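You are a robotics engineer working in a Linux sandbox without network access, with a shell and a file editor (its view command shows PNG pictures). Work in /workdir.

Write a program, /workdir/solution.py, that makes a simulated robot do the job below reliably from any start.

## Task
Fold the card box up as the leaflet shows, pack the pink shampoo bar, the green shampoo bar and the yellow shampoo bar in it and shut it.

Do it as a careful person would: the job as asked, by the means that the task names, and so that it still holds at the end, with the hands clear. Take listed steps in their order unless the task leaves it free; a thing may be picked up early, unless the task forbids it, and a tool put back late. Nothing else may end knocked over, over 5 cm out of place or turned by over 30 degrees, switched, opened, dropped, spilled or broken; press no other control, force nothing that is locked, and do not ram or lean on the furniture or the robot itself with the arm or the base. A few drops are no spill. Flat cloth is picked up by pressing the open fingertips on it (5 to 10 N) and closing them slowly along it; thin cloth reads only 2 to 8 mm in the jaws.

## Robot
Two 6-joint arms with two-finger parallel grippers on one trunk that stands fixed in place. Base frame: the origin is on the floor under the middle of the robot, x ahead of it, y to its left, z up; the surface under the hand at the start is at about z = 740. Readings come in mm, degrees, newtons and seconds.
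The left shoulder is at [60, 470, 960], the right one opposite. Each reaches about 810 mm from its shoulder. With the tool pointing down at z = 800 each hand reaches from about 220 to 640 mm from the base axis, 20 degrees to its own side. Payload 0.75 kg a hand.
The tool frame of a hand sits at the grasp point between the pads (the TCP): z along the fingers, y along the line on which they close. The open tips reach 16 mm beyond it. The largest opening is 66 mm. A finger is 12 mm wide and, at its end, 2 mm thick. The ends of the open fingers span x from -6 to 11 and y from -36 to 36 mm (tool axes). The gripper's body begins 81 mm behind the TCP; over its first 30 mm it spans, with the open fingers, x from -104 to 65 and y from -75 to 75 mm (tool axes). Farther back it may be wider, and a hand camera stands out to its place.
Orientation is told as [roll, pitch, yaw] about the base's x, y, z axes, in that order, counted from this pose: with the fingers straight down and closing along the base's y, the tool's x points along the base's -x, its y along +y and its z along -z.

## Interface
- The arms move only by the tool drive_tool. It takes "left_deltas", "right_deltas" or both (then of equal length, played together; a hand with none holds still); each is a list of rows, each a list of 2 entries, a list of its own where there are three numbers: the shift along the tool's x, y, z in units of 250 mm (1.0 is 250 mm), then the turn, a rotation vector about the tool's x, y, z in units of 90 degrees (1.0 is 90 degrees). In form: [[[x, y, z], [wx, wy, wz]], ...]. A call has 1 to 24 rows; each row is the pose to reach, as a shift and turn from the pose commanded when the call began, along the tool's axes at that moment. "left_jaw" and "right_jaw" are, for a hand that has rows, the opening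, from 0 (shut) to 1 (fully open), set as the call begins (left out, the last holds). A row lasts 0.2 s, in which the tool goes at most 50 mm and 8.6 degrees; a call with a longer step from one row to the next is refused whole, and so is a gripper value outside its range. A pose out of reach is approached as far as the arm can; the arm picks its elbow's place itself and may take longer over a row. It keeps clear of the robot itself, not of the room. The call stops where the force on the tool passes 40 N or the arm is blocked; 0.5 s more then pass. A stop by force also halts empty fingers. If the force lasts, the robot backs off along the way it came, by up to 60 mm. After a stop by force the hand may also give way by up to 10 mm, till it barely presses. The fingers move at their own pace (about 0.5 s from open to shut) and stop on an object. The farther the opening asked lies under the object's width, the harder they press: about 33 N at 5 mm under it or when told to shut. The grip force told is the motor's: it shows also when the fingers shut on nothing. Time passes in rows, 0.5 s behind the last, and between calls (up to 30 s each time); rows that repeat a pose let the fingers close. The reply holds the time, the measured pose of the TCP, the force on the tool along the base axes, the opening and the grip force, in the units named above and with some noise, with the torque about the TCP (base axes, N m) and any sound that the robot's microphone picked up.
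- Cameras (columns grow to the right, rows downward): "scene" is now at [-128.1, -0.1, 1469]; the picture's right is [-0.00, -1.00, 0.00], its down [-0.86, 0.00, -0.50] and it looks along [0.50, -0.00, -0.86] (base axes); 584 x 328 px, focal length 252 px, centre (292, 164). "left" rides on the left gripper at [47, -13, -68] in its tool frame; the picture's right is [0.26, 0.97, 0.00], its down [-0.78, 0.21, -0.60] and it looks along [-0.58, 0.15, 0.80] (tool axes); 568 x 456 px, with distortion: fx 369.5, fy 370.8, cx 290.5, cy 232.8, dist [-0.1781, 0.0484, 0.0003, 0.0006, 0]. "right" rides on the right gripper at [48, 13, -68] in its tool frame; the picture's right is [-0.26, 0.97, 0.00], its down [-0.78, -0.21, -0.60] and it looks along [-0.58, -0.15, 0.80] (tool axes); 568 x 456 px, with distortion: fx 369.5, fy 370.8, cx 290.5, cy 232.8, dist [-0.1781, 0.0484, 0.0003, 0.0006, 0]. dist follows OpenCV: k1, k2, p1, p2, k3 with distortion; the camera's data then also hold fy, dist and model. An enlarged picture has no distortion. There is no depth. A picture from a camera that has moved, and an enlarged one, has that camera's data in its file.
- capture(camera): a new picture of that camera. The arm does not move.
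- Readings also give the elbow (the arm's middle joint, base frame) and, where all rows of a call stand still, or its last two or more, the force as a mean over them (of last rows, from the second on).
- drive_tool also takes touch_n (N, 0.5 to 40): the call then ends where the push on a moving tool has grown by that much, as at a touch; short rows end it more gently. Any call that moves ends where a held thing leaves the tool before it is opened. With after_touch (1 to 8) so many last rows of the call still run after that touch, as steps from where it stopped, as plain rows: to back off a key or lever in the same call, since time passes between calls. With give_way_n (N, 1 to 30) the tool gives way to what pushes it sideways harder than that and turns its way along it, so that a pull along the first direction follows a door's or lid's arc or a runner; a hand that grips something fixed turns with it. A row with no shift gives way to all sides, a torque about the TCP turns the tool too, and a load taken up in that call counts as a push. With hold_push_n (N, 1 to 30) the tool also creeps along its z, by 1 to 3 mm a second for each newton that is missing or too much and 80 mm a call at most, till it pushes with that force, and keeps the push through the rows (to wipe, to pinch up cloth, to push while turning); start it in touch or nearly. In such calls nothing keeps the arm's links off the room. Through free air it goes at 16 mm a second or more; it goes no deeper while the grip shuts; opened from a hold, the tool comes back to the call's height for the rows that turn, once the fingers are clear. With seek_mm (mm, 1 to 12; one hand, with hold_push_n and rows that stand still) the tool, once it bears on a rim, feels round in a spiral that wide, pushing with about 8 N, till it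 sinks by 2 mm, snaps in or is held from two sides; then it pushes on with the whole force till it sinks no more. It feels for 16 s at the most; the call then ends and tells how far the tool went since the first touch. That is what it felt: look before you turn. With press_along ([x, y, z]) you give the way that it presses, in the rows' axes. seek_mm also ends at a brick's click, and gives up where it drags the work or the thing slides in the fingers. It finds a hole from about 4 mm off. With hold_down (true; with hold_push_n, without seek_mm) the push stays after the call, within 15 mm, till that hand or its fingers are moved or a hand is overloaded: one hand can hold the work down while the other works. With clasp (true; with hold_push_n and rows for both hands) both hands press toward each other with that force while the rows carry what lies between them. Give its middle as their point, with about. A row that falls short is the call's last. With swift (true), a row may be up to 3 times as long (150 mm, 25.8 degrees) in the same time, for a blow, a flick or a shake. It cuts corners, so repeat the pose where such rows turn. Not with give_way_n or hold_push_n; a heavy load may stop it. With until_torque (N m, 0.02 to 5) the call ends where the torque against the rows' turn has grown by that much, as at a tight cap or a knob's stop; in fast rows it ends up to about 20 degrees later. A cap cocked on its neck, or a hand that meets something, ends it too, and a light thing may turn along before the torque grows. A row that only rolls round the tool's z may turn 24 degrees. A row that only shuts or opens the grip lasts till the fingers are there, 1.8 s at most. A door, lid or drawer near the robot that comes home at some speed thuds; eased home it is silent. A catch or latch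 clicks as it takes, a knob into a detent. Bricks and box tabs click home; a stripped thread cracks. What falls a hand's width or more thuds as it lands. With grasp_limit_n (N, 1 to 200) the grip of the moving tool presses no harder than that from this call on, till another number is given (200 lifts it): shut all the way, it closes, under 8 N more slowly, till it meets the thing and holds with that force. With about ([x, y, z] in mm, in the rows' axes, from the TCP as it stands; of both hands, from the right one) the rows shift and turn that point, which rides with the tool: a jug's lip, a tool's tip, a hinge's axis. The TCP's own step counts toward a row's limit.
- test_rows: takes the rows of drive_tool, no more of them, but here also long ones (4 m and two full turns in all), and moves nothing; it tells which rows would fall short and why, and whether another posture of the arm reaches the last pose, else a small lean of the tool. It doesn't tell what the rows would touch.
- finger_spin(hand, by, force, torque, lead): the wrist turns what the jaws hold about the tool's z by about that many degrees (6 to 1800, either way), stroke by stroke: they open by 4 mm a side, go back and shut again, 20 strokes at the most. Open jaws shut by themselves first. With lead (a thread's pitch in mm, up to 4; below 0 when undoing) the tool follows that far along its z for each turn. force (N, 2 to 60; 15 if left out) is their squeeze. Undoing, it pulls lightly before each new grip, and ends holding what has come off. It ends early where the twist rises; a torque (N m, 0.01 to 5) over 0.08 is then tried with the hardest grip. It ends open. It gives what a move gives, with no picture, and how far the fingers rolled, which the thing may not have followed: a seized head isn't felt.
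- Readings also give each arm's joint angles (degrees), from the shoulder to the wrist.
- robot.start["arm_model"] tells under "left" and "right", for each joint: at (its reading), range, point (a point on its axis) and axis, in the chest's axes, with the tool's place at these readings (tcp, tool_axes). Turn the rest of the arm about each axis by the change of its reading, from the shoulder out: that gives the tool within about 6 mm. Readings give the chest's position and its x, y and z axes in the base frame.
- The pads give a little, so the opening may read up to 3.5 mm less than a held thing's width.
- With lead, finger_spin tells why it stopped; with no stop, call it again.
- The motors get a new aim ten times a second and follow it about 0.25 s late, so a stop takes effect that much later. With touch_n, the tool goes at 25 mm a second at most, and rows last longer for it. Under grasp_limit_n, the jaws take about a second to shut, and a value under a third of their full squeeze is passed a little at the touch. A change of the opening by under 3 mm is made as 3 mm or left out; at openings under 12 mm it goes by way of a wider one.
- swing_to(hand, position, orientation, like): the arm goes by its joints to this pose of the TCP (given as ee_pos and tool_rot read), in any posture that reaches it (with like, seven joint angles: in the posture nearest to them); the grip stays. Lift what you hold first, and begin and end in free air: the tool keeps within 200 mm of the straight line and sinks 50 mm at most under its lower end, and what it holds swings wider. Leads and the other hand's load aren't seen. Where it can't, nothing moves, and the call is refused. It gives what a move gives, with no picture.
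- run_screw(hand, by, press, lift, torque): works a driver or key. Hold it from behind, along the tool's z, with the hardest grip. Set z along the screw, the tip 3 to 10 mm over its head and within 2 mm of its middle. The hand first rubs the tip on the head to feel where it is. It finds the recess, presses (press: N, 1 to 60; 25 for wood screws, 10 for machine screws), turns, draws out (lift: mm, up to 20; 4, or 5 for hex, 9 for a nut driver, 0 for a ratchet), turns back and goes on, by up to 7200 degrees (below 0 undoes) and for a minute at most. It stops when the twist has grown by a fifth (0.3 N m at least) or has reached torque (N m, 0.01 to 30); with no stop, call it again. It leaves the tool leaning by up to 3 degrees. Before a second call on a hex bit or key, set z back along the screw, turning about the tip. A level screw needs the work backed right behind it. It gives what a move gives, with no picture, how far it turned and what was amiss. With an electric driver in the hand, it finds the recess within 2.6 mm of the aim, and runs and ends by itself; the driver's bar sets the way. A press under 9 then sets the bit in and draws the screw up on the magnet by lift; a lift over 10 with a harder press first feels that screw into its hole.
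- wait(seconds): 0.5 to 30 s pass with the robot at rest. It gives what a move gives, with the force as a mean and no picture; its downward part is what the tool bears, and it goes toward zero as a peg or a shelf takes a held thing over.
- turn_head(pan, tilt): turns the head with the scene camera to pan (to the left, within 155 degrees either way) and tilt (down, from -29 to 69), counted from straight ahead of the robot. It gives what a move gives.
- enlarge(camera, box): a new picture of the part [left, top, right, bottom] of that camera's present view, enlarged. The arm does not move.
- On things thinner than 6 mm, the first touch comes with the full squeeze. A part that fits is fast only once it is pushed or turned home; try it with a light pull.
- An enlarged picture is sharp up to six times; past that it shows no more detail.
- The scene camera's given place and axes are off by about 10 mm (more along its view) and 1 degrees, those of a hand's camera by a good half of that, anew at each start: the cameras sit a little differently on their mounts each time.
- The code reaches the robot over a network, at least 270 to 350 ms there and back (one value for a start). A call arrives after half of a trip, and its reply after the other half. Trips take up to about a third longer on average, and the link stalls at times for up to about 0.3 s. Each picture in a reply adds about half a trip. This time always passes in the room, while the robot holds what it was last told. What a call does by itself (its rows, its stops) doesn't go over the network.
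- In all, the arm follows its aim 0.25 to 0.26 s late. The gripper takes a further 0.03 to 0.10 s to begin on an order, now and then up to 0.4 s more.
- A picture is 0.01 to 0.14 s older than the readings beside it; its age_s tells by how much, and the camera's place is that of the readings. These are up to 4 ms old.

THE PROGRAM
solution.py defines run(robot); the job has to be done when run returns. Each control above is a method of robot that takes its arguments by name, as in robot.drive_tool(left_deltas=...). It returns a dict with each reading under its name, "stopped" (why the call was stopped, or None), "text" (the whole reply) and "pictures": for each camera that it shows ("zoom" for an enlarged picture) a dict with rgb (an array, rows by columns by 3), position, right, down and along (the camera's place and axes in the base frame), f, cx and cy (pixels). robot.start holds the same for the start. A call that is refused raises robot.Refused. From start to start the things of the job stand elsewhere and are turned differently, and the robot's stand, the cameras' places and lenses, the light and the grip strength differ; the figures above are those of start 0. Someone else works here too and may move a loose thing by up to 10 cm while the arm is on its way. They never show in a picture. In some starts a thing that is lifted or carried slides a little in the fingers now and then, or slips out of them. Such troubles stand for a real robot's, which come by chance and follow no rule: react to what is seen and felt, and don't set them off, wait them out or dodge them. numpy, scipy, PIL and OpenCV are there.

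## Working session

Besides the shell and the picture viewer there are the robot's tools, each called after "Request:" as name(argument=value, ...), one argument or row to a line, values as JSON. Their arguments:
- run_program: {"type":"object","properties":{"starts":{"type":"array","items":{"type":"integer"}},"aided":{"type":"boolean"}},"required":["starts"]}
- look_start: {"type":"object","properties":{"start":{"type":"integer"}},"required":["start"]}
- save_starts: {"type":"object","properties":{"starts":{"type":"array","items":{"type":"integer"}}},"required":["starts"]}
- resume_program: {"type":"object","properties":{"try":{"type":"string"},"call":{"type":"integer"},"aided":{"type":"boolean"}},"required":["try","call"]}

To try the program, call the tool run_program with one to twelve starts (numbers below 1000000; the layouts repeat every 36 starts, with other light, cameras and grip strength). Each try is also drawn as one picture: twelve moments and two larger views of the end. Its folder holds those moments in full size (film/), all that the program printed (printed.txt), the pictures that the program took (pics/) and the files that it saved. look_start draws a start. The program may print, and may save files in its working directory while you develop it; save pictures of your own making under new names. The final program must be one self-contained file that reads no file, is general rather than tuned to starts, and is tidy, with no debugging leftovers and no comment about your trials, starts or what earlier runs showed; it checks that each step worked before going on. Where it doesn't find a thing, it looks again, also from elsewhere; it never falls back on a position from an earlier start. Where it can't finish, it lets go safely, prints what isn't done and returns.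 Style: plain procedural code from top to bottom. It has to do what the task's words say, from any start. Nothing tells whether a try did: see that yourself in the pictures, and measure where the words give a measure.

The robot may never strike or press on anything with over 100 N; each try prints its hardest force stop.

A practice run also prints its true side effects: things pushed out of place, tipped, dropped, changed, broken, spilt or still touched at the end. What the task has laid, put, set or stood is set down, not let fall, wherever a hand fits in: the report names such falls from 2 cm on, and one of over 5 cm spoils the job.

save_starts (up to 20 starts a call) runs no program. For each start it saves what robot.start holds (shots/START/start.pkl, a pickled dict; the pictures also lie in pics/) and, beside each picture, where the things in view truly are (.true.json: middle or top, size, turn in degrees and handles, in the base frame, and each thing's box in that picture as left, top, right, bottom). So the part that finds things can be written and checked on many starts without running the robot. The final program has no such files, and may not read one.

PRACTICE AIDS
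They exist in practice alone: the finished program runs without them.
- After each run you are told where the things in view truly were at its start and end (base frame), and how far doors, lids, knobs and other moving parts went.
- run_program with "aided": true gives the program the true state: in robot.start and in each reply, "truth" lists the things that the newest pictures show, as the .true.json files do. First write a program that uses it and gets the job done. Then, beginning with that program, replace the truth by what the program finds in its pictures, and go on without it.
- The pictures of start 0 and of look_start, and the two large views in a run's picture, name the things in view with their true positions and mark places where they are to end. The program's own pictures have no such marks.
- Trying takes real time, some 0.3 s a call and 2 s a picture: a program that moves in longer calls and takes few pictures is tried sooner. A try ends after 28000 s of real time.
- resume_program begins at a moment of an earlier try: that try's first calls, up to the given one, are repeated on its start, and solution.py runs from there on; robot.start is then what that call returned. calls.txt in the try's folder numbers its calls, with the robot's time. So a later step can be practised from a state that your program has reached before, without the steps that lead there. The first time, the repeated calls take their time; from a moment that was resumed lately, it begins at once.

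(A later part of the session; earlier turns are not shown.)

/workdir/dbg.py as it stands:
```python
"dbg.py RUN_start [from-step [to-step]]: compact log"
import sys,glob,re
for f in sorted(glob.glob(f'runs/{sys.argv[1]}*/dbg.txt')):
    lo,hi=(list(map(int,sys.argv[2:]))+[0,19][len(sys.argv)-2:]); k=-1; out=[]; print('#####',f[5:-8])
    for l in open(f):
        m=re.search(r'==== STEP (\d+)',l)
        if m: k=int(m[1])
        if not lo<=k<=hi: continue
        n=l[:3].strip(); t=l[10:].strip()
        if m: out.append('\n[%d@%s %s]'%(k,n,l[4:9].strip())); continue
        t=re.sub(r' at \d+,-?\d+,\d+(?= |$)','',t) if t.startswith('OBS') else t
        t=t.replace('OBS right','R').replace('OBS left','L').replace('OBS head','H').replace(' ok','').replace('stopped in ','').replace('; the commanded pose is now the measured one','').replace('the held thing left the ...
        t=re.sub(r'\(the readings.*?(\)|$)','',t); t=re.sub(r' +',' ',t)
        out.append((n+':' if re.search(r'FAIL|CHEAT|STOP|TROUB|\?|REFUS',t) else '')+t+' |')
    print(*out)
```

```bash
cd /workdir; cat src/1_arm.py; cat src/dev.py
```

```text
"""Fold the card box as its leaflet shows, pack the three shampoo bars in it and shut it.

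Lengths are in mm, angles in degrees and forces in newtons.  A pose is (position, rotation matrix).
The box frame lies in the middle of the base on the table: u runs along the front wall, v toward
the lid and z up.
"""
import itertools
import warnings
from types import SimpleNamespace

import cv2
import numpy as np
from scipy.optimize import least_squares
from scipy.spatial.transform import Rotation


class Trouble(Exception):
    """A step did not go as planned."""


# ---------------------------------------------------------------- vectors and rotations

UP = np.array([0., 0., 1.])
DOWN = np.diag([-1., 1., -1.])
HALF_TURN = np.diag([-1., -1., 1.])
TABLE = 740.


def vec(*values):
    return np.array(values, float)


def unit(v):
    return np.asarray(v, float) / np.linalg.norm(v)


def sin(a):
    return np.sin(np.radians(a))


def cos(a):
    return np.cos(np.radians(a))


def heading(d):
    return np.degrees(np.arctan2(d[1], d[0]))


def wrap(a):
    return (a + 180) % 360 - 180


def rot(w):
    """Matrix of a rotation vector."""
    return cv2.Rodrigues(np.radians(np.asarray(w, float)))[0]


def rotvec(R):
    return np.degrees(Rotation.from_matrix(R).as_rotvec())


def axes(z, y):
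    """Tool axes with the fingers along z, closing as nearly along y as can be."""
    z = unit(z)
    y = unit(y - z * (y @ z))
    return np.column_stack([np.cross(y, z), y, z])


def between(a, b, step, turn):
    """Evenly spaced poses that lead from a to b."""
    w = rotvec(b[1] @ a[1].T)
    n = int(np.ceil(max(np.linalg.norm(b[0] - a[0]) / step, np.linalg.norm(w) / turn, 1e-6)))
    return [(a[0] + (b[0] - a[0]) * k / n, rot(w * k / n) @ a[1]) for k in range(1, n + 1)]


# ---------------------------------------------------------------- arm model

HANDS = ('left', 'right')
SIGN = {'left': 1, 'right': -1}
SHOULDER = {hand: vec(60, 470 * SIGN[hand], 960) for hand in HANDS}
JOINT_LOW = vec(-175, -104, 2, -175, -105, -175)
JOINT_HIGH = vec(175, 70, 178, 175, 126, 175)
FRICTION = vec(.22, .75, .55, .25, .22, .3)
STIFFNESS = vec(80, 200, 240, 55, 110, 20)
LAST_LINK = np.array([[0, 0, 1.], [0, 1, 0], [-1, 0, 0]])
TIP = 16.
OPEN = 66.


def forward(hand, q):
    """Pose of the TCP, and a point on each joint's axis with its direction."""
    s = SIGN[hand]
    joint_axes = np.array([[0, 0, -s], [0, 1, 0], [0, 1, 0], [-s, 0, 0], [0, 1, 0], [-s, 0, 0]])
    links = [SHOULDER[hand], (0, 0, 0), (59.55, 0, 300), (0, 0, 0), (300, 0, 0), (0, 0, 0)]
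    p, R, points, directions = np.zeros(3), np.eye(3), [], []
    for link, axis, angle in zip(links, joint_axes, q - vec(0, 0, 90, 0, 0, 0)):
        p = p + R @ link
        points.append(p)
        directions.append(R @ axis)
        R = R @ rot(axis * angle)
    return p + R[:, 0] * 199.7, R @ LAST_LINK, np.array(points), np.array(directions)


def inverse(hand, p, R):
    """Joint angles with the wrist bent down, or None where the arm is too short."""
    s = SIGN[hand]
    wrist = p - R[:, 2] * 199.7 - SHOULDER[hand]
    upper, d = np.hypot(59.55, 300), np.linalg.norm(wrist)
    if not 60 < d < upper + 299.5:
        return None
    swing, rise = heading(wrist), np.degrees(np.arcsin(wrist[2] / d))
    high = rise + np.degrees(np.arccos((upper ** 2 + d * d - 9e4) / (2 * upper * d)))
    low = rise - np.degrees(np.arccos((9e4 + d * d - upper ** 2) / (600 * d)))
    rest = (rot(UP * swing) @ rot((0, -low, 0))).T @ R @ LAST_LINK.T
    a, b, c = Rotation.from_matrix(rest).as_euler('XYX', degrees=True)
    return vec(-s * swing, 78.773 - high, 11.227 + high - low, -s * a, b, -s * c)


def nearest_joints(hand, p, R, q):
    """Joint angles for a pose, found from a posture close to it."""
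    for _ in range(25):
        at, facing, points, directions = forward(hand, q)
        error = np.r_[p - at, 200 * np.radians(rotvec(R @ facing.T))]
        if np.abs(error).max() < .02:
            break
        J = np.vstack([np.cross(directions, at - points).T, 200 * directions.T])
        q = q + np.degrees(np.linalg.solve(J.T @ J + 25 * np.eye(6), J.T @ error))
    return q


def leeway(hand, p, R):
    """Degrees left to the nearest joint limit; below zero where the pose is out of reach."""
    q = inverse(hand, p, R)
    if q is None:
        return -99.
    return min((q - arms[hand].offset - JOINT_LOW).min(), (JOINT_HIGH + arms[hand].offset - q).min())


def comfortable(hand, p, R):
    """Whether a pose is well within reach, with a bent wrist and the gripper clear of the robot's plate."""
    q = inverse(hand, p, R)
    body = p + np.array([(0, 75, -96), (0, -75, -96), (65, 0, -81), (-65, 0, -81)]) @ R.T
    return (q is not None and np.all((q > JOINT_LOW + 3)[:5] & (q < JOINT_HIGH - 3)[:5]) and q[4] > 13
            and np.all((body[:, 0] > 188) | (body[:, 2] > 880)))


def lead(hand, q, way, push):
    """How far the soft joints' command must lead them: for weight, friction and a push of the tips."""
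    p, R, points, directions = forward(hand, q)

    def torque(at, force):
        return np.cross(directions, (at - points) / 1000) @ force

    elbow, wrist, gripper = (torque(at, -9.81 * UP) for at in (points[2], points[4], p - R @ (15, 0, 110)))
    sag = (vec(0, .144, 0, 0, 0, 0) * elbow + vec(0, .072, .09, 0, 0, 0) * wrist
           + vec(0, .104, .13, .585, .052, 0) * gripper)
    return FRICTION * way - sag + np.degrees(torque(p + TIP * R[:, 2], push) / STIFFNESS)


# ---------------------------------------------------------------- readings and motion

rig = SimpleNamespace(robot=None, reading={}, clicks=0, scene=None, scene_pose=None)
arms = {hand: SimpleNamespace(offset=np.zeros(6), mount=np.zeros(6), sent=None, aim=None, q=None,
                              way=np.zeros(6), stopped=False) for hand in HANDS}
NO_PUSH = np.zeros(3)


def call(control, **arguments):
    """Use one of the robot's controls and keep what it reads."""
    try:
        reply = getattr(rig.robot, control)(**arguments)
    except rig.robot.Refused as refusal:
        raise Trouble(f'{control} was refused: {refusal}') from None
    rig.reading.update(reply)
    rig.clicks += sum(line.count('click') for line in reply['text'].splitlines() if 'heard' in line)
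    return reply


def read_pose(hand):
    turned = Rotation.from_euler('xyz', rig.reading[hand + '_tool_rot'], degrees=True)
    return vec(*rig.reading[hand + '_ee_pos']), turned.as_matrix() @ DOWN


def read_joints(hand):
    return nearest_joints(hand, *read_pose(hand), np.delete(rig.reading[hand + '_joint angles'], 2))


def pose(hand):
    """Where the TCP truly is, after calibration."""
    return forward(hand, read_joints(hand) + arms[hand].offset)[:2]


def width(hand):
    return rig.reading[hand + '_width']


def fingertip(hand, side=0):
    p, R = pose(hand)
    return p + R @ (0, side * width(hand) / 2, TIP)


def tips_at(point, R, side=0, opening=0):
    """The pose that puts one fingertip (side 1 or -1), or the middle between both, on a point."""
    return point - R @ (0, side * opening / 2, TIP), R


def restart(hand, sent):
    """Go on from where the hand is now."""
    arm = arms[hand]
    arm.sent, arm.aim, arm.q, arm.way = sent, pose(hand), read_joints(hand) + arm.offset, np.zeros(6)


def settle(hand):
    """Send a known pose, since rows count from the last one sent.  Only for a hand in free air."""
    p, R = read_pose(hand)
    p = p + 15 * UP
    angles = Rotation.from_matrix(R @ DOWN).as_euler('xyz', degrees=True)
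    call('swing_to', hand=hand, position=p.tolist(), orientation=angles.tolist())
    arms[hand].stopped = False
    restart(hand, (p, R))


def plan_rows(hand, path, push, step, turn, still):
    """The commands that lead the true TCP along a path, each with the state that it leaves."""
    arm = arms[hand]
    sent, aim, q, way, rows = arm.sent, arm.aim, arm.q, arm.way, []
    for point in path:
        for aim in between(aim, point, step, turn):
            if leeway(hand, *aim) <= 0:
                raise Trouble(f'the {hand} hand does not reach {aim[0].round()}')
            goal = inverse(hand, *aim)
            if goal[4] < 12 or abs(goal[3] - q[3]) > 60:
                goal = nearest_joints(hand, *aim, q)
            way = way / 2 if still else np.clip(way + (goal - q) * 4, -1, 1)
            q = goal
            ahead = lead(hand, q, way, point[2] if len(point) > 2 else push)
            for sent in between(sent, forward(hand, q - arm.offset + ahead), 48, 8.4):
                rows.append((sent, aim, q, way))
    return rows


def drive(hand, path, jaw=None, push=NO_PUSH, hold=0, step=30, turn=6, still=False, **options):
    """Move through poses; a third entry of a pose, or push, is the force that the tips exert."""
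    arm = arms[hand]
    rows = plan_rows(hand, path, push, step, turn, still)
    rows += rows[-1:] * hold
    if jaw is not None:
        options[hand + '_jaw'] = float(np.clip(jaw / OPEN, 0, 1))
    while rows:
        p, R = arm.sent
        options[hand + '_deltas'] = [[((sent[0] - p) @ R / 250).tolist(), (rotvec(R.T @ sent[1]) / 90).tolist()]
                                     for sent, *_ in rows[:24]]
        reply = call('drive_tool', **options)
        stopped = reply['stopped'] or next((key for key in reply if 'out of reach' in key), None)
        arm.stopped |= bool(stopped)
        if not stopped:
            arm.sent, arm.aim, arm.q, arm.way = rows[:24][-1]
            rows = rows[24:]
        elif 'left the tool' in stopped:
            # Sprung card that eases in the jaws ends a call as a lost load would; the path goes on.
            done = max(1, int(stopped.split('row ')[1].split()[0]) - 1)
            last, (p, R) = rows[done - 1], read_pose(hand)
            arm.sent = (p + 2 * UP, R)
            rows = [(sent, *last[1:]) for sent in between(arm.sent, last[0], 48, 8.4)] + rows[done:]
        else:
            restart(hand, read_pose(hand))
            raise Trouble(f'the {hand} hand was stopped: {stopped}')


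def go(hand, goal, **options):
    drive(hand, [goal], **options)


def grip(hand, opening, rows=3, **options):
    go(hand, arms[hand].aim, jaw=opening, hold=rows - 1, **options)


def rise(hand, by):
    go(hand, (pose(hand)[0] + by * UP, arms[hand].aim[1]))


def press(hand, goal, force):
    """Land on something and build the push up gently."""
    p, R = goal
    ramp = [(p, R, -UP * f) for f in np.linspace(0, force, 6)[1:]]
    drive(hand, [(p + 1.5 * UP, R)] + ramp, hold=1, still=True)


def travel(hand, goal, **options):
    """A long move by the joints that never sinks under its lower end."""
    if leeway(hand, *goal) <= 0:
        raise Trouble(f'the {hand} hand does not reach {goal[0].round()}')
    start, end = arms[hand].q, inverse(hand, *goal)
    poses = [forward(hand, q)[:2] for q in np.linspace(start, end, int(np.abs(end - start).max() / 3) + 2)]
    floor = min(poses[0][0][2], goal[0][2])
    poses = [(vec(p[0], p[1], max(p[2], floor)), R) for p, R in poses]
    path = poses[:1]
    for here, ahead in zip(poses[1:], poses[2:]):
        if len(between(path[-1], ahead, 38, 7.2)) > 1:
            path.append(here)
    drive(hand, path[1:] + poses[-1:], step=40, turn=7.5, **options)


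def park(hand):
    """Wait high in front of the shoulder, clear of the other hand and of the head's view."""
    place = SHOULDER[hand] + (250, 0, 70)
    if arms[hand].aim[0][2] < TABLE + 150:
        travel(hand, forward(hand, arms[hand].q - vec(0, 14, 0, 0, 0, 0))[:2])
    if np.linalg.norm(arms[hand].aim[0] - place) > 30:
        travel(hand, (place, DOWN), jaw=OPEN, grasp_limit_n=200)
    if arms[hand].stopped:
        settle(hand)


# ================= development only
import pickle, copy, base64, zlib, traceback
np.set_printoptions(precision=1,suppress=True,linewidth=200)
D=SimpleNamespace(n=0,log=[],T={},fresh={},bars=[],out=[],cheat=False,resume=None,last=99,tries=3)
TN={'front':'front wall','top':'wall top','inner':'inner wall','back':'back wall','lid':'lid','flap':'lid flap'}
SN={'front':'F','top':'T','inner':'I','back':'B','lid':'L','flap':'P'}
for _s,_n in ((1,'right'),(-1,'left')):
    TN.update({('side',_s):_n+' side',('wing',_s):_n+' lid wing',('front ear',_s):_n+' front ear',('back ear',_s):_n+' back ear'})
    SN.update({(k,_s):v+'+-'[_s<0] for k,v in (('side','s'),('wing','w'),('front ear','f'),('back ear','b'))})
def dp(*a): D.out.append('%3d %4.0fs '%(D.n,rig.reading.get('t',0))+' '.join(('%.1f'%x if isinstance(x,float) else str(x)) for x in a))
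def _truth(r):
    if r.get('truth'):
        D.fresh={t['name'].replace('card box ',''):t for t in r['truth']}; D.T.update(D.fresh)
        D.bars=[t for t in r['truth'] if t['name']=='shampoo bar']
def _state(): return copy.deepcopy(dict(box=vars(box),arms={h:vars(a) for h,a in arms.items()},scene_pose=rig.scene_pose,job=vars(job),rig={k:v for k,v in vars(rig).items() if k not in('robot','reading','scene')},
    scene=rig.scene and {k:(v.shape if k=='rgb' else v) for k,v in rig.scene.items()}))
def _reading(): return {k:v for k,v in rig.reading.items() if k not in('pictures','text','truth','arm_model')}
_call=call
def call(control,**a):
    D.n+=1
    try: r=_call(control,**a)
    except Trouble as e:
        D.n-=1; dp('REFUSED',str(e)[:150]); raise
    _truth(r)
    if r.get('stopped'): dp('   STOP',r['stopped'][:110])
    for l in r['text'].splitlines():
        if 'heard' in l: dp('   SOUND',l[:80])
    if control in('capture','enlarge'):
        D.log.append(dict(kind='pic',n=D.n,cam=a['camera'] if control=='capture' else 'zoom',state=_state(),T=copy.deepcopy(D.T),fresh=list(D.fresh),bars=D.bars,reading=_reading()))
    return r
_drive=drive
def drive(hand,path,**k):
    _drive(hand,path,**k); a=arms[hand]
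    fr=traceback.extract_stack(limit=6)[:-1]; who=next((f'{f.name}:{f.lineno}' for f in fr[::-1] if f.name not in('go','drive','grip','rise','press','travel','park')),'')
    D.log.append(dict(kind='move',n=D.n,who=who,hand=hand,sent=a.sent,aim=a.aim,q=a.q,way=a.way,read=read_joints(hand),offset=a.offset,push=path[-1][2] if len(path[-1])>2 else k.get('push',NO_PUSH),w=width(hand),f=rig.reading[hand+'_finger_force'],F=rig.reading[hand+'_contact_force'],t=rig.reading['t'],now={n:t.get('now') for n,t in D.fresh.items() if 'now' in t},box=D.T.get('card box'),bars=D.bars,est=(box.p,box.yaw),jaw=k.get('jaw')))
def tnow(n): return D.fresh.get(TN[n],{}).get('now',np.nan)
_observe=observe
def observe(picture,*a):
    D.log[-1]['observe']=copy.deepcopy(a); doubted=[n for o in box.unsure for n in o]
    ok=_observe(picture,*a); b=D.T.get('card box'); left=[n for o in box.unsure for n in o]
    s='OBS %s %s'%(picture.get('hand','head'),'ok' if ok else 'FAIL')
    if b:
        e=(box.p-b['centre'])@rot(UP*box.yaw); s+=' %.0f %.0f %.1f at %d,%d,%d'%(e[0],e[1],wrap(box.yaw-b['yaw']),*b['centre'][:2],b['yaw']%360)
        for n in NAMES[1:]:
            t=tnow(n)
            if n in doubted or abs(t-box.angle[n])>4: s+=' %s %.0f/%.0f'%(SN[n],box.angle[n],t)+'?'*(n in left)
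        if D.cheat:
            for n in NAMES[1:]:
                if abs(tnow(n)-box.angle[n])>6 and n not in left: box.angle[n]=tnow(n); s+=' CHEAT'+SN[n]
            if ok and np.hypot(*e[:2])>12: box.p,box.yaw=vec(*b['centre'][:2],TABLE),b['yaw']; ok=True; s+=' CHEAT'
    else: s+=' at %d,%d,%d'%(*box.p[:2],box.yaw%360)+''.join(' %s %.0f'%(SN[n],box.angle[n])+'?'*(n in left) for n in doubted)
    dp(s); return ok
_find_bar=find_bar
def find_bar(picture,camera,colour,foot=None):
    D.log[-1].setdefault('find',[]).append((camera,colour,foot)); b=_find_bar(picture,camera,colour,foot)
    s='BAR %s %s'%(picture.get('hand','head'),colour)
    if b:
        s+=' at %d,%d,%d e%.1f'%(*b.p,b.error)
        if D.bars: t=min(D.bars,key=lambda t:np.linalg.norm(b.p-t['centre'])); s+=' off %s %.0f tilt %s'%((b.p+11*UP-t['centre']).round(),(b.yaw-t['yaw']+45)%90-45,t.get('tilt'))
    dp(s); return b
def _mark(name):
    f=globals()[name]
    def g(*a,**k):
        dp('>',name,*[x for x in a if isinstance(x,(int,float,str)) or isinstance(x,tuple) and isinstance(x[0],str)]+[x for x in a if isinstance(x,np.ndarray) and x.shape==(3,)]); return f(*a,**k)
    globals()[name]=g
for _n in 'drag carry turn_ear stand_front_wall roll_over pin_front take_bar place_bar let_go'.split(): _mark(_n)
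def _wrap(k,what,step):
    def g():
        D.log.append(dict(kind='step',k=k,n=D.n,state=_state(),reading=_reading(),T=copy.deepcopy(D.T))); dp('==== STEP',k,what)
        try: step()
        except Trouble as e:
            dp('TROUBLE',e,[f'{f.name}:{f.lineno}' for f in traceback.extract_tb(e.__traceback__)[1:]]); D.tries-=1
            if D.tries<=0: raise SystemExit
            raise
    return what,g
_run=run; _S=list(STEPS)
def run(robot):
    _truth(robot.start); first=0
    if D.resume:
        e=pickle.loads(zlib.decompress(base64.b64decode(D.resume))); st=e['state']; first,D.n=e['k'],e['n']
        vars(box).update(st['box']); vars(job).update(st['job']); vars(rig).update(st['rig'])
        rig.scene={k:(np.zeros(v,np.uint8) if k=='rgb' else v) for k,v in st['scene'].items()}
        for h in HANDS: vars(arms[h]).update(st['arms'][h])
        robot.start.update({k:v for k,v in e['reading'].items() if k not in robot.start}); D.T={**e['T'],**D.T}
    STEPS[:]=[_wrap(k,*s) for k,s in enumerate(STEPS)][first:D.last+1]
    try: _run(robot)
    except SystemExit: print('gave up (dev)')
    except Exception: dp(traceback.format_exc()[-900:]); print('EXCEPTION',traceback.format_exc()[-300:])
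    finally:
        D.log.append(dict(kind='step',k=min(D.last,len(_S)-1)+1,n=D.n,state=_state(),reading=_reading(),T=copy.deepcopy(D.T)))
        dp('END',' '.join('%s %.0f'%(SN[n],D.T.get(TN[n],{}).get('now',np.nan)) for n in NAMES[1:]))
        pickle.dump(D.log,open('log.pkl','wb')); open('dbg.txt','w').write('\n'.join(D.out)+'\n')
```

```bash
cd /workdir; cat src/7_run.py
```

```text
# ---------------------------------------------------------------- shutting the lid

SHUT = dict(back=87.5, lid=94, flap=85)


def lid_angle(crease):
    """The lid's angle, from the place of the fingertip that bears on it."""
    return heading(tip_place(crease, 1) - (0, 46.6)) % 360 - 90


def is_shut():
    """A lid that is not down leaves a bar in sight, or else hides the edge of the far side."""
    box.angle.update(SHUT)
    picture = scene_picture(corners(box.p, box.yaw), 30)
    place = search(picture, rig.scene_pose, 30, box.yaw + np.arange(-10, 11, 2))
    fits = [refine(picture, rig.scene_pose, *at, box.angle, spread((8, 8, 3), creases=1.5))
            for at in (place, (box.p, box.yaw))]
    bars = [find_bar(picture, rig.scene_pose, colour) for colour in COLOURS]
    far = MARKS.panel == NAMES.index(('side', -1))
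    return not any(bars) and any(fit.quality > .65 and far[fit.matched].sum() > .7 * far[fit.shown].sum()
                                 for fit in filter(None, fits))


def bring_lid_over(crease):
    """Push back wall and lid up until the flap has come out from between the fingers, and on with them shut."""
    hover, start = astride_flap(crease)
    travel('right', hover, jaw=OPEN, grasp_limit_n=200)
    drive('right', [start] + [behind_lid(crease, back, 10) for back in range(30, 91, 12)]
          + [behind_lid(crease, 90, lid, 2, radius) for lid, radius in ((20, 116), (30, 108), (40, 92))], hold=1)
    drive('right', [behind_lid(crease, 90, 40, 2, 88, opening, -46) for opening in (44, 22, 0)], jaw=0, hold=1)
    drive('right', [behind_lid(crease, 90, lid, 2, 80, 0, -46) for lid in (50, 57, 63)], hold=1)


def shut_lid():
    """The right hand brings the lid over.  The left one holds the front wall and, with its upper
    finger, turns the flap in behind it."""
    if 'lid' in doubted() and is_shut():
        return
    look()
    pin, crease = pin_front(), lid_crease()
    expect([dict(back=back, lid=lid, flap=65) for back in range(30, 91, 6) for lid in range(0, 85, 6)])
    bring_lid_over(crease)
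    holding = force(pin, -5, -12)
    drive('left', [outer_tip(pin, 0, 48, -tilt, 9) for tilt in (40, 34, 29)], push=holding)
    for lid, push in ((68, 3), (74, 4), (78, 5)):
        go('right', behind_lid(crease, 90, lid, push, 80, 0, -46))
    stalled = lid_angle(crease)
    for opening, tilt in ((13, 34), (17, 38), (22, 41)):
        go('left', outer_tip(pin, 0, 48, -tilt, opening), jaw=opening, push=holding, hold=1)
        if lid_angle(crease) > max(78, stalled + 3):
            break
    go('left', outer_tip(pin, 0, 48, -40, 0), jaw=0, push=-8 * UP)
    unpin_front(pin)
    park('left')
    drive('right', [behind_lid(crease, 90, 84, 5, 80, 0, -46), behind_lid(crease, 90, 90, 6, 80, 0, -46)], hold=15)
    for by in (10, 30, 80):
        rise('right', by)
    park('right')
    call('wait', seconds=5)
    if not is_shut():
        raise Trouble('the lid does not stay shut')


# ---------------------------------------------------------------- the job

def get_ready():
    for hand in HANDS:
        settle(hand)
        park(hand)
    calibrate()
    x = corners(box.p, box.yaw)[:, 0]
    job.near, job.far = x.min(), max(512, x.max() + 12)
    survey()


def let_go():
    """Open both hands and draw them back."""
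    for hand in HANDS:
        for _ in range(3):
            try:
                p, R = pose(hand)
                if p[2] < TABLE + 220:
                    go(hand, (p, R), jaw=min(OPEN, width(hand) + 14), hold=2)
                    drive(hand, [(p - 35 * R[:, 2], R), (p - 35 * R[:, 2] + 50 * UP, R)])
                settle(hand)
                park(hand)
                break
            except Trouble:
                restart(hand, read_pose(hand))


STEPS = [('find the box and the bars', get_ready),
         ('raise one side', raise_first_side),
         ('raise the other side', raise_other_side),
         ('fold the ears in', fold_ears),
         ('bend the inner wall', bend_hook),
         ('roll the front wall over', roll_front),
         ('fold the far wing', lambda: fold_wing(-1)),
         ('fold the near wing', lambda: fold_wing(1)),
         ('lift the flap', lift_flap),
         ('raise the back wall', raise_back_wall),
         ('pack the bars', pack_bars),
         ('shut the lid', shut_lid)]


def run(robot):
    warnings.filterwarnings('ignore', 'Gimbal lock')
    rig.robot, rig.reading = robot, dict(robot.start)
    for k, (what, step) in enumerate(STEPS):
        for _ in range(4):
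            try:
                step()
                break
            except Trouble as trouble:
                print(f'Trying to {what}: {trouble}.')
                let_go()
        else:
            print('Not done: ' + ', '.join(what for what, _ in STEPS[k:]) + '.')
            return
    print('The box is folded, packed and shut.')
```

```bash
cd /workdir; cat src/6_pack.py
```

```text
# ---------------------------------------------------------------- the shampoo bars

COLOURS = ('pink', 'green', 'yellow')
HUES = {'pink': (.4, -.3), 'green': (-.31, .17), 'yellow': (.04, .57),
        'board': (-.17, -.12), 'label': (-.06, -.15), 'table': (0, 0), 'card': (.09, .1)}
BAR = np.array([(x, y, z) for x, y in [(25, 23), (23, 25), (-23, 25), (-25, 23), (-25, -23), (-23, -25),
                                      (23, -25), (25, -23)] for z in (1, 19)], float)
SLOTS = (54, 0, -55)
HOLD = 8.


def hue_mask(picture, *names):
    """Where one of these is the nearest hue.  Card in deep shade is nearly yellow, but darker and redder."""
    hue, light = picture['hue'], picture['layers'][..., 0]
    light = light - np.percentile(light, 80)
    distances = {name: np.linalg.norm(hue - usual, axis=2) for name, usual in HUES.items()}
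    distances['yellow'][hue @ (-1.2, 1) + .3 * light < .2] = np.inf
    nearest = np.argmin(list(distances.values()), axis=0)
    return np.uint8(np.isin(nearest, [list(HUES).index(name) for name in names]) & (light > -1.5))


def on_level(picture, camera, pixels, z):
    """The points at height z that these pixels show."""
    rays = rays_of(picture, pixels) @ camera[1].T
    return camera[0] + rays * (z - camera[0][2]) / np.minimum(rays[..., 2:], -.01)


def in_box_axes(p):
    return (p - box.p) @ rot(UP * box.yaw)


def in_box(p):
    return np.all(np.abs(in_box_axes(p)[:2]) < (92, 68))


def floor_under(p):
    board = np.linalg.norm(job.obstacles[:, :2] - p[:2], axis=1) < 10
    return TABLE + (CARD if in_box(p) else 8 * board.any())


def find_bar(picture, camera, colour, foot=None):
    """The foot and turn of a bar, from a block fitted to the outline of its colour; or None.
    foot is the height of a bar that does not lie on anything."""
    speck = int(max(1, 1.2 * picture['f'] / (camera[0][2] - (foot or TABLE)))) * 2 + 1
    mask = cv2.morphologyEx(hue_mask(picture, colour), cv2.MORPH_OPEN, np.ones((speck, speck)))
    pixels = np.argwhere(mask)[:, ::-1].astype(float)
    if len(pixels) < 60:
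        return None
    points = on_level(picture, camera, pixels, (foot or TABLE) + 22)
    cells = np.int32((points[:, :2] + (0, 800)) / 4).clip(0, 399)
    plan = np.zeros((400, 400), np.uint8)
    plan[cells[:, 0], cells[:, 1]] = 1
    count, groups = cv2.connectedComponents(cv2.dilate(plan, np.ones((7, 7))))
    ways = np.array([(cos(a), sin(a)) for a in range(0, 360, 10)]).T
    bars = []
    for k in range(1, count):
        own = groups[cells[:, 0], cells[:, 1]] == k
        size, middle = np.ptp(points[own, :2], axis=0), points[own].mean(0)
        if size.min() < 25 or size.max() > 115 or not 150 < middle[0] < 760:
            continue
        z, extent = foot or floor_under(middle), (pixels[own] @ ways).max(0) + .5
        scale = np.linalg.norm(middle - camera[0]) / picture['f']
        unhidden = BAR[:, 2] > (11 if in_box(middle) and not foot else 0)

        def misfit(x):
            block = project(picture, camera, (x[0], x[1], z) + BAR @ rot(UP * x[2]).T) @ ways - extent
            return scale * (block.max(0).clip(max=0) + block[unhidden].max(0).clip(min=0) / 2)

        for yaw in (0, 30, 60):
            fit = least_squares(misfit, (*middle[:2], yaw), loss='soft_l1', diff_step=1e-4)
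            bars.append(SimpleNamespace(p=vec(*fit.x[:2], z), yaw=fit.x[2], error=np.abs(fit.fun).mean()))
    return min((bar for bar in bars if bar.error < 4), key=lambda bar: bar.error, default=None)


def table_picture():
    return scene_picture(np.array([(440, -200, TABLE), (440, 330, TABLE)]), 230)


def survey():
    """Find the bars and their board, and note how far the table is known to be free."""
    picture = table_picture()
    bars = [find_bar(picture, rig.scene_pose, colour) for colour in COLOURS]
    bars = [bar for bar in bars if bar]
    if not bars:
        raise Trouble('no shampoo bar is in sight')
    y, x = np.mgrid[-200:201:4, -200:201:4]
    points = np.dstack([x, y, 0 * x]) + (*np.mean([bar.p[:2] for bar in bars], axis=0), TABLE + 8)
    mask = hue_mask(picture, 'board', 'label', *COLOURS) & (picture['layers'][..., 2] > 0)
    mask = sample(mask, project(picture, rig.scene_pose, points))[..., 0]
    mask = cv2.morphologyEx(cv2.morphologyEx(mask, cv2.MORPH_CLOSE, np.ones((3, 3))), cv2.MORPH_OPEN, np.ones((5, 5)))
    _, groups = cv2.connectedComponents(mask)
    under = [groups.flat[np.linalg.norm(points - bar.p, axis=2).argmin()] for bar in bars]
    board = points[np.isin(groups, under) & (mask > 0) & (np.hypot(x, y) < 185)]
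    tops = [bar.p + BAR[1::2] @ rot(UP * bar.yaw).T + 8 * UP for bar in bars]
    job.obstacles = np.vstack([board[::3], *tops])


def grasp_axes(toward, lean):
    """The tool's axes, leaning about the line on which it closes, with the camera on the low side."""
    return axes(toward * sin(lean) - UP * cos(lean), np.cross(UP, toward))


def lean_in_box(u):
    """How far the hand may lean in the box, with the near side and the other bars under it."""
    return 20 if u > 30 else 32


def bar_pose(u, lean, height=0):
    """The pose that holds a bar over its place."""
    allowed = min(lean, lean_in_box(u))
    height += 25 * sin(lean - allowed)
    return tips_at(on_box(u, 0, CARD + HOLD + height), grasp_axes(along_box(-1, 0), allowed))


def plan_grasp(bar, u):
    """The least lean at which the left hand reaches both a bar and its place, and the grasp."""
    ways = []
    for lean, k in itertools.product(range(0, 45, 4), range(4)):
        toward = rot(UP * (bar.yaw + 90 * k)) @ (1, 0, 0)
        grasp = tips_at(bar.p + HOLD * UP, grasp_axes(toward, lean))
        room = min(4, leeway('left', *grasp), leeway('left', *bar_pose(u - 8, lean)))
        if not in_box(bar.p) or toward @ along_box(-1, 0) > .7 and lean <= lean_in_box(in_box_axes(bar.p)[0]):
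            ways.append((20 * room - lean + 10 * toward @ unit(bar.p - SHOULDER['left']), lean, grasp))
    return max(ways, key=lambda way: way[0])[1:]


def locate_bar(colour):
    """Find a bar from the head, or else from the left hand."""
    for hand in HANDS:
        park(hand)
    bar = find_bar(table_picture(), rig.scene_pose, colour)
    for target in (box.p, vec(300, 120, TABLE), vec(480, 150, TABLE), vec(380, 350, TABLE)):
        if not bar:
            R = rot(UP * heading(target - SHOULDER['left'])) @ DOWN
            bar = find_bar(*glance('left', target, R, 300), colour)
    if not bar:
        raise Trouble(f'the {colour} bar is not in sight')
    return bar


def bar_in_fingers(colour, foot):
    """Where a bar with its foot at this height is, seen from the left fingertips."""
    bar = find_bar(*look_now('left'), colour, foot)
    return bar and (bar.p - fingertip('left')) * (1, 1, 0)


def holds_bar():
    return 42 < width('left') < 55


def take_bar(colour, grasp):
    """Grip a bar by its sides, unless it is no longer where it was."""
    p, R = grasp
    travel('left', (p - 70 * R[:, 2], R), jaw=OPEN, grasp_limit_n=15)
    go('left', grasp, step=20, hold=1)
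    offset = bar_in_fingers(colour, floor_under(fingertip('left')))
    if offset is None or np.linalg.norm(offset) > 9:
        return False
    grip('left', 0, 6)
    return holds_bar()


def place_bar(colour, u, lean):
    """Carry a held bar low over the table and lift it over the wall.  It goes down clear of its
    neighbour, then up to that and onto the base."""
    (p, R), tips = arms['left'].aim, fingertip('left')
    held_at, clear = tips[2] - floor_under(tips), u - 6 * (u < 30)
    over, R_over = bar_pose(clear, lean, 52)
    go('left', (p + 30 * R[:, 2] / R[2, 2], R))
    if not in_box(p):
        before = over + along_box(0, -120)
        if (p - before) @ along_box(0, -1) > 0:
            travel('left', (vec(*before[:2], p[2] + 30), R_over))
        go('left', (vec(*arms['left'].aim[0][:2], over[2]), arms['left'].aim[1]))
        if not holds_bar():
            return
        travel('left', (over, R_over))
    go('left', bar_pose(clear, lean, 28), hold=1)
    if not holds_bar():
        return
    offset = bar_in_fingers(colour, fingertip('left')[2] - held_at)
    shift = 0 if offset is None else np.clip(offset @ along_box(1, 0), -14, 14)
    steps = [bar_pose(at - shift, lean, height)[0] for at, height in ((clear, 28), (clear, 7), (u, 7), (u, 0))]
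    drive('left', [(step, R_over) for step in steps], push=-UP, step=10, hold=1)


def pack_bar(colour, u):
    """Put a bar in its place, and again until it is seen there."""
    for attempt in range(8):
        bar = locate_bar(colour)
        park('left')
        look()
        if in_box(bar.p):
            bar = find_bar(scene_picture(corners(box.p, box.yaw), 20), rig.scene_pose, colour)
        else:
            bar = find_bar(*glance('left', bar.p, plan_grasp(bar, u)[1][1], 230), colour)
        if not bar:
            continue
        if np.all(np.abs(in_box_axes(bar.p)[:2] - (u, 0)) < (5 + attempt, 20)):
            return
        lean, grasp = plan_grasp(bar, u)
        if leeway('left', *grasp) < 2 and not in_box(bar.p):
            drag('left', bar.p + 22 * UP, 75 * unit((job.obstacles.mean(0) - bar.p) * (1, 1, 0)))
            continue
        if take_bar(colour, grasp):
            try:
                place_bar(colour, u, lean)
            except Trouble:
                rise('left', 25)
                drive('left', [(vec(*grasp[0][:2], arms['left'].aim[0][2]), grasp[1]), grasp], hold=1)
        grip('left', 60)
        rise('left', 90)
    raise Trouble(f'the {colour} bar is not in its place')


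def pack_bars():
    """Pack the bars in a row, each the farther from the robot the farther it lay."""
    if not job.slots:
        far = sorted(COLOURS, key=lambda colour: np.linalg.norm(locate_bar(colour).p - SHOULDER['left']))
        job.slots = dict(zip(far, SLOTS))
    for colour, u in job.slots.items():
        pack_bar(colour, u)
    for colour in COLOURS:
        if not in_box(locate_bar(colour).p):
            raise Trouble(f'the {colour} bar is not in the box')
```

```bash
cd /workdir; export OMP_NUM_THREADS=1 OPENBLAS_NUM_THREADS=1; python3 dbg.py 085_start17 10 11 | cut -c1-2500; python3 dbg.py 085_start2/ 11 11; python3 dbg.py 085_start11 0 0;  python3 dbg.py 085_start6 5 5; python3 dbg.py 085_start9 5 5; grep -A25 "STEP 11" runs/085_start2/dbg.txt | cut -c1-200; ls runs/085_start2
```

```text
##### 085_start17

[10@650 1509s] BAR head pink at 603,317,748 e0.9 off [3. 8. 0.] 1 tilt 0 | BAR head green at 520,278,748 e0.7 off [2. 7. 0.] -0 tilt 0 | BAR head yellow at 440,241,748 e1.7 off [3. 6. 0.] -2 tilt 0 | BAR head yellow at 440,241,748 e1.7 off [3. 5. 0.] -1 tilt 0 | H -6 -3 0.6 L 7/16 P 49/53 | BAR left yellow at 437,238,748 e0.5 off [1. 3. 0.] 1 tilt 0 | > take_bar yellow | BAR left yellow at 437,239,748 e0.2 off [0. 4. 0.] 1 tilt 0 | > place_bar yellow 54 0 | BAR left yellow at 283,-56,771 e0.2 off [5. 3. 0.] 1 tilt 0 | BAR head yellow at 283,-54,743 e1.2 off [5. 4. 0.] -2 tilt 0 | H -5 -4 0.7 L 7/16 P 49/53 | BAR head yellow at 281,-54,743 e0.4 off [3. 3. 0.] 1 tilt 0 | BAR head green at 520,278,748 e0.5 off [1. 7. 0.] 1 tilt 0 | H -5 -4 0.7 L 7/16 P 49/53 | BAR left green at 519,279,748 e0.3 off [1. 8. 0.] 1 tilt 0 | > take_bar green | BAR left green at 519,278,748 e0.1 off [0. 7. 0.] 1 tilt 0 | > place_bar green 0 4 | BAR left green at 341,-57,770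 e0.2 off [ 5. 4. -0.] 1 tilt 0 | BAR head green at 337,-53,743 e0.2 off [3. 5. 0.] 1 tilt 0 | H -5 -3 0.7 L 7/16 P 49/53 | BAR head green at 336,-54,743 e0.1 off [3. 4. 0.] 1 tilt 0 | BAR head pink at 603,317,748 e0.9 off [2. 9. 0.] 3 tilt 0 | H -5 -4 0.7 L 7/16 P 49/53 | BAR left pink at 602,313,748 e0.2 off [1. 5. 0.] 1 tilt 0 | > take_bar pink | 703:STOP row 3 (left hand): force at 47 N  | 703:TROUBLE the left hand was stopped: row 3 (left hand): force at 47 N ['pack_bars:1707', 'pack_bar:1690', 'g:1898', 'take_bar:1639', 'travel:301', 'drive:1867', 'drive:267'] | > let_go | 
[10@708 1597s] BAR head yellow at 284,-55,743 e0.7 off [6. 3. 0.] -2 tilt 0 | H -5 -4 0.7 L 7/16 P 49/53 | BAR head yellow at 282,-54,743 e0.3 off [5. 3. 0.] 1 tilt 0 | BAR head green at 337,-53,743 e0.2 off [3. 5. 0.] 1 tilt 0 | H -5 -4 0.7 L 7/16 P 49/53 | BAR head green at 336,-54,743 e0.1 off [3. 4. 0.] 1 tilt 0 | BAR head pink at 603,317,748 e0.8 off [2. 9. 0.] 3 tilt 0 | H -5 -4 0.7 L 7/16 P 49/53 | BAR left pink at 602,313,748 e0.2 off [1. 4. 0.] 1 tilt 0 | > take_bar pink | 719:STOP row 3 (left hand): force at 58 N  | 719:TROUBLE the left hand was stopped: row 3 (left hand): force at 58 N ['pack_bars:1707', 'pack_bar:1690', 'g:1898', 'take_bar:1639', 'travel:301', 'drive:1867', 'drive:267'] | > let_go | 
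[10@724 1616s] BAR head yellow at 284,-54,743 e0.8 off [7. 3. 0.] -2 tilt 0 | H -5 -4 0.7 L 7/16 P 49/53 | BAR head yellow at 283,-54,743 e0.3 off [5. 3. 0.] 1 tilt 0 | BAR head green at 337,-53,743 e0.2 off [3. 5. 0.] 1 tilt 0 | H -5 -4 0.7 L 7/16 P 49/53 | BAR head green at 336,-54,743 e0.1 off [2. 4. 0.] 1 tilt 0 | BAR head pink at 603,317,748 e0.9 off [2. 9. 0.] 3 tilt 0 | H -5 -4 0.7 L 7/16 P 49/53 | BAR left pink at 602,313,748 e0.2 off [1. 5. 0.] 1 tilt 0 | > take_bar pink | 735:STOP row 3 (left hand): force at 49 N  | 735:TROUBLE the left hand was stopped: row 3 (left hand): force at 49 N ['pack_bars:1707', 'pack_bar:1690', 'g:1898', 'take_bar:1639', 'travel:301', 'drive:1867', 'drive:267'] | > let_go | 
[10@741 1635s] BAR head yellow at 284,-54,743 e0.9 off [7. 3. 0.] -3 tilt 0 | H -5 -4 0.7 L 7/16 P 49/53 | BAR head yellow at 283,-54,743 e0.3 off [5. 3. 0.] 1 tilt 0 | BAR head green at 337,-53,743 e0.2 off [3. 5. 0.] 1 tilt 0 | H -5 -3 0.7 L 7/16 P 49/53 | BAR head green at 336,-54,743 e0.1 off [2. 4. 0.] 1 tilt 0 | BAR head pink at 603,317,748 e0.8 off [2. 8. 0.] 3 tilt 0 | H -5 -3 0.7 L 7/16 P 49/53 | BAR left pink at 602,313,748 e0.2 off [1. 5. 0.] 1 tilt 0 | > take_bar pink | 752:STOP row 3 (left hand): force at 60 N  | 752:TROUBLE the left hand was stopped: row 3 (left hand): force at 60 N ['pack_bars:1707', 'pack_bar:1690', 'g:1898', 'take_bar:1639', 'travel:301', 'drive:1867', 'drive:267'] | > let_go | END F 89 T 86 I 93 B 26 L 16 P 53 s+ 89 w+ 96 f+ 90 b+ 91 s- 89 w- 93 f- 90 b- 90 |
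##### 085_start11

[0@0 0s] 169:TROUBLE the arms could not be measured against the blank ['get_ready:1782', 'calibrate:812'] | > let_go | 
[0@171 354s] BAR head pink at 538,288,740 e0.7 off [ 8. 3. -8.] 1 tilt 0 | BAR head green at 454,250,740 e0.5 off [ 6. 2. -8.] -1 tilt 0 | BAR head yellow at 372,211,740 e1.1 off [ 6. 2. -8.] -1 tilt 0 |
##### 085_start6

[5@329 792s] H -4 2 -0.7 | > carry 180 [ 350. -100. 740.] | H -5 3 -1.2 | L -6 4 -1.0 | > stand_front_wall | > roll_over 7.5 | SOUND heard: click, click | 364:TROUBLE the left hand does not reach [339. -40. 771.] ['roll_front:1390', 'g:1898', 'roll_over:1363', 'go:271', 'drive:1867', 'drive:245', 'plan_rows:230'] | > let_go | 
[5@374 892s] H -5 2 -0.7 F 90/nan T 82/nan I 97/nan |
##### 085_start9

[5@346 840s] H 4 1 -0.2 | > carry 180 [ 350. -100. 740.] | H 4 1 0.1 | L 2 1 0.1 | > stand_front_wall | > roll_over 6 | 378:TROUBLE the left hand does not reach [337. -40. 762.] ['roll_front:1390', 'g:1898', 'roll_over:1359', 'go:271', 'drive:1867', 'drive:245', 'plan_rows:230'] | > let_go | 
[5@388 936s] 389:H 4 0 -0.6 F 53/nan? T 85/nan? I 35/nan? | R 5 1 -0.6 F 53/nan T 85/nan I 35/34 | H 4 0 -0.6 | > carry 180 [ 350. -100. 740.] | H 4 0 -0.1 | L 2 1 -0.2 T 85/69 | > stand_front_wall | > roll_over 6 | SOUND heard: click, click | H 3 2 -0.1 F 88/nan T 82/nan I 97/nan |
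785 1732s ==== STEP 11 shut the lid
786 1732s OBS head ok 9 7 -0.9 at 329,-41,182 B 39/11 L -1/27
786 1732s > pin_front
788 1742s OBS left ok 5 9 -0.8 at 329,-41,182 T 82/89 I 97/90 B 39/11
793 1756s    STOP stopped in row 20 (right hand): the force on the tool passed its limit at 47 N (the readings are from after th
793 1756s TROUBLE the right hand was stopped: stopped in row 20 (right hand): the force on the tool passed its limit at 47 N (the readings are from after the stop); the commanded pose is now the measu
793 1756s > let_go
798 1766s    SOUND heard: thud, thud, thud, thud
802 1774s ==== STEP 11 shut the lid
803 1774s BAR head pink
803 1774s BAR head green
803 1774s BAR head yellow
804 1774s OBS head FAIL 13 536 -70.8 at 326,486,252 B 88/nan? L 94/nan? P 85/nan?
805 1774s OBS head FAIL 13 536 -70.8 at 326,486,252 B 88/nan? L 94/nan? P 85/nan?
805 1774s TROUBLE the box is not seen as it should be ['shut_lid:1751', 'look:890']
805 1774s > let_go
807 1779s ==== STEP 11 shut the lid
808 1779s BAR head pink
808 1779s BAR head green
808 1779s BAR head yellow
809 1779s OBS head FAIL 13 536 -70.8 at 326,486,252 B 88/nan? L 94/nan? P 85/nan?
810 1779s OBS head FAIL 13 536 -70.8 at 326,486,252 B 88/nan? L 94/nan? P 85/nan?
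810 1779s TROUBLE the box is not seen as it should be ['shut_lid:1751', 'look:890']
810 1779s END F 64 T 57 I 62 B 11 L 69 P 65 s+ 90 w+ 94 f+ 90 b+ 87 s- 90 w- 93 f- 90 b- 90
calls.txt
dbg.txt
film
film.png
log.pkl
pics
printed.txt
solution.py
```

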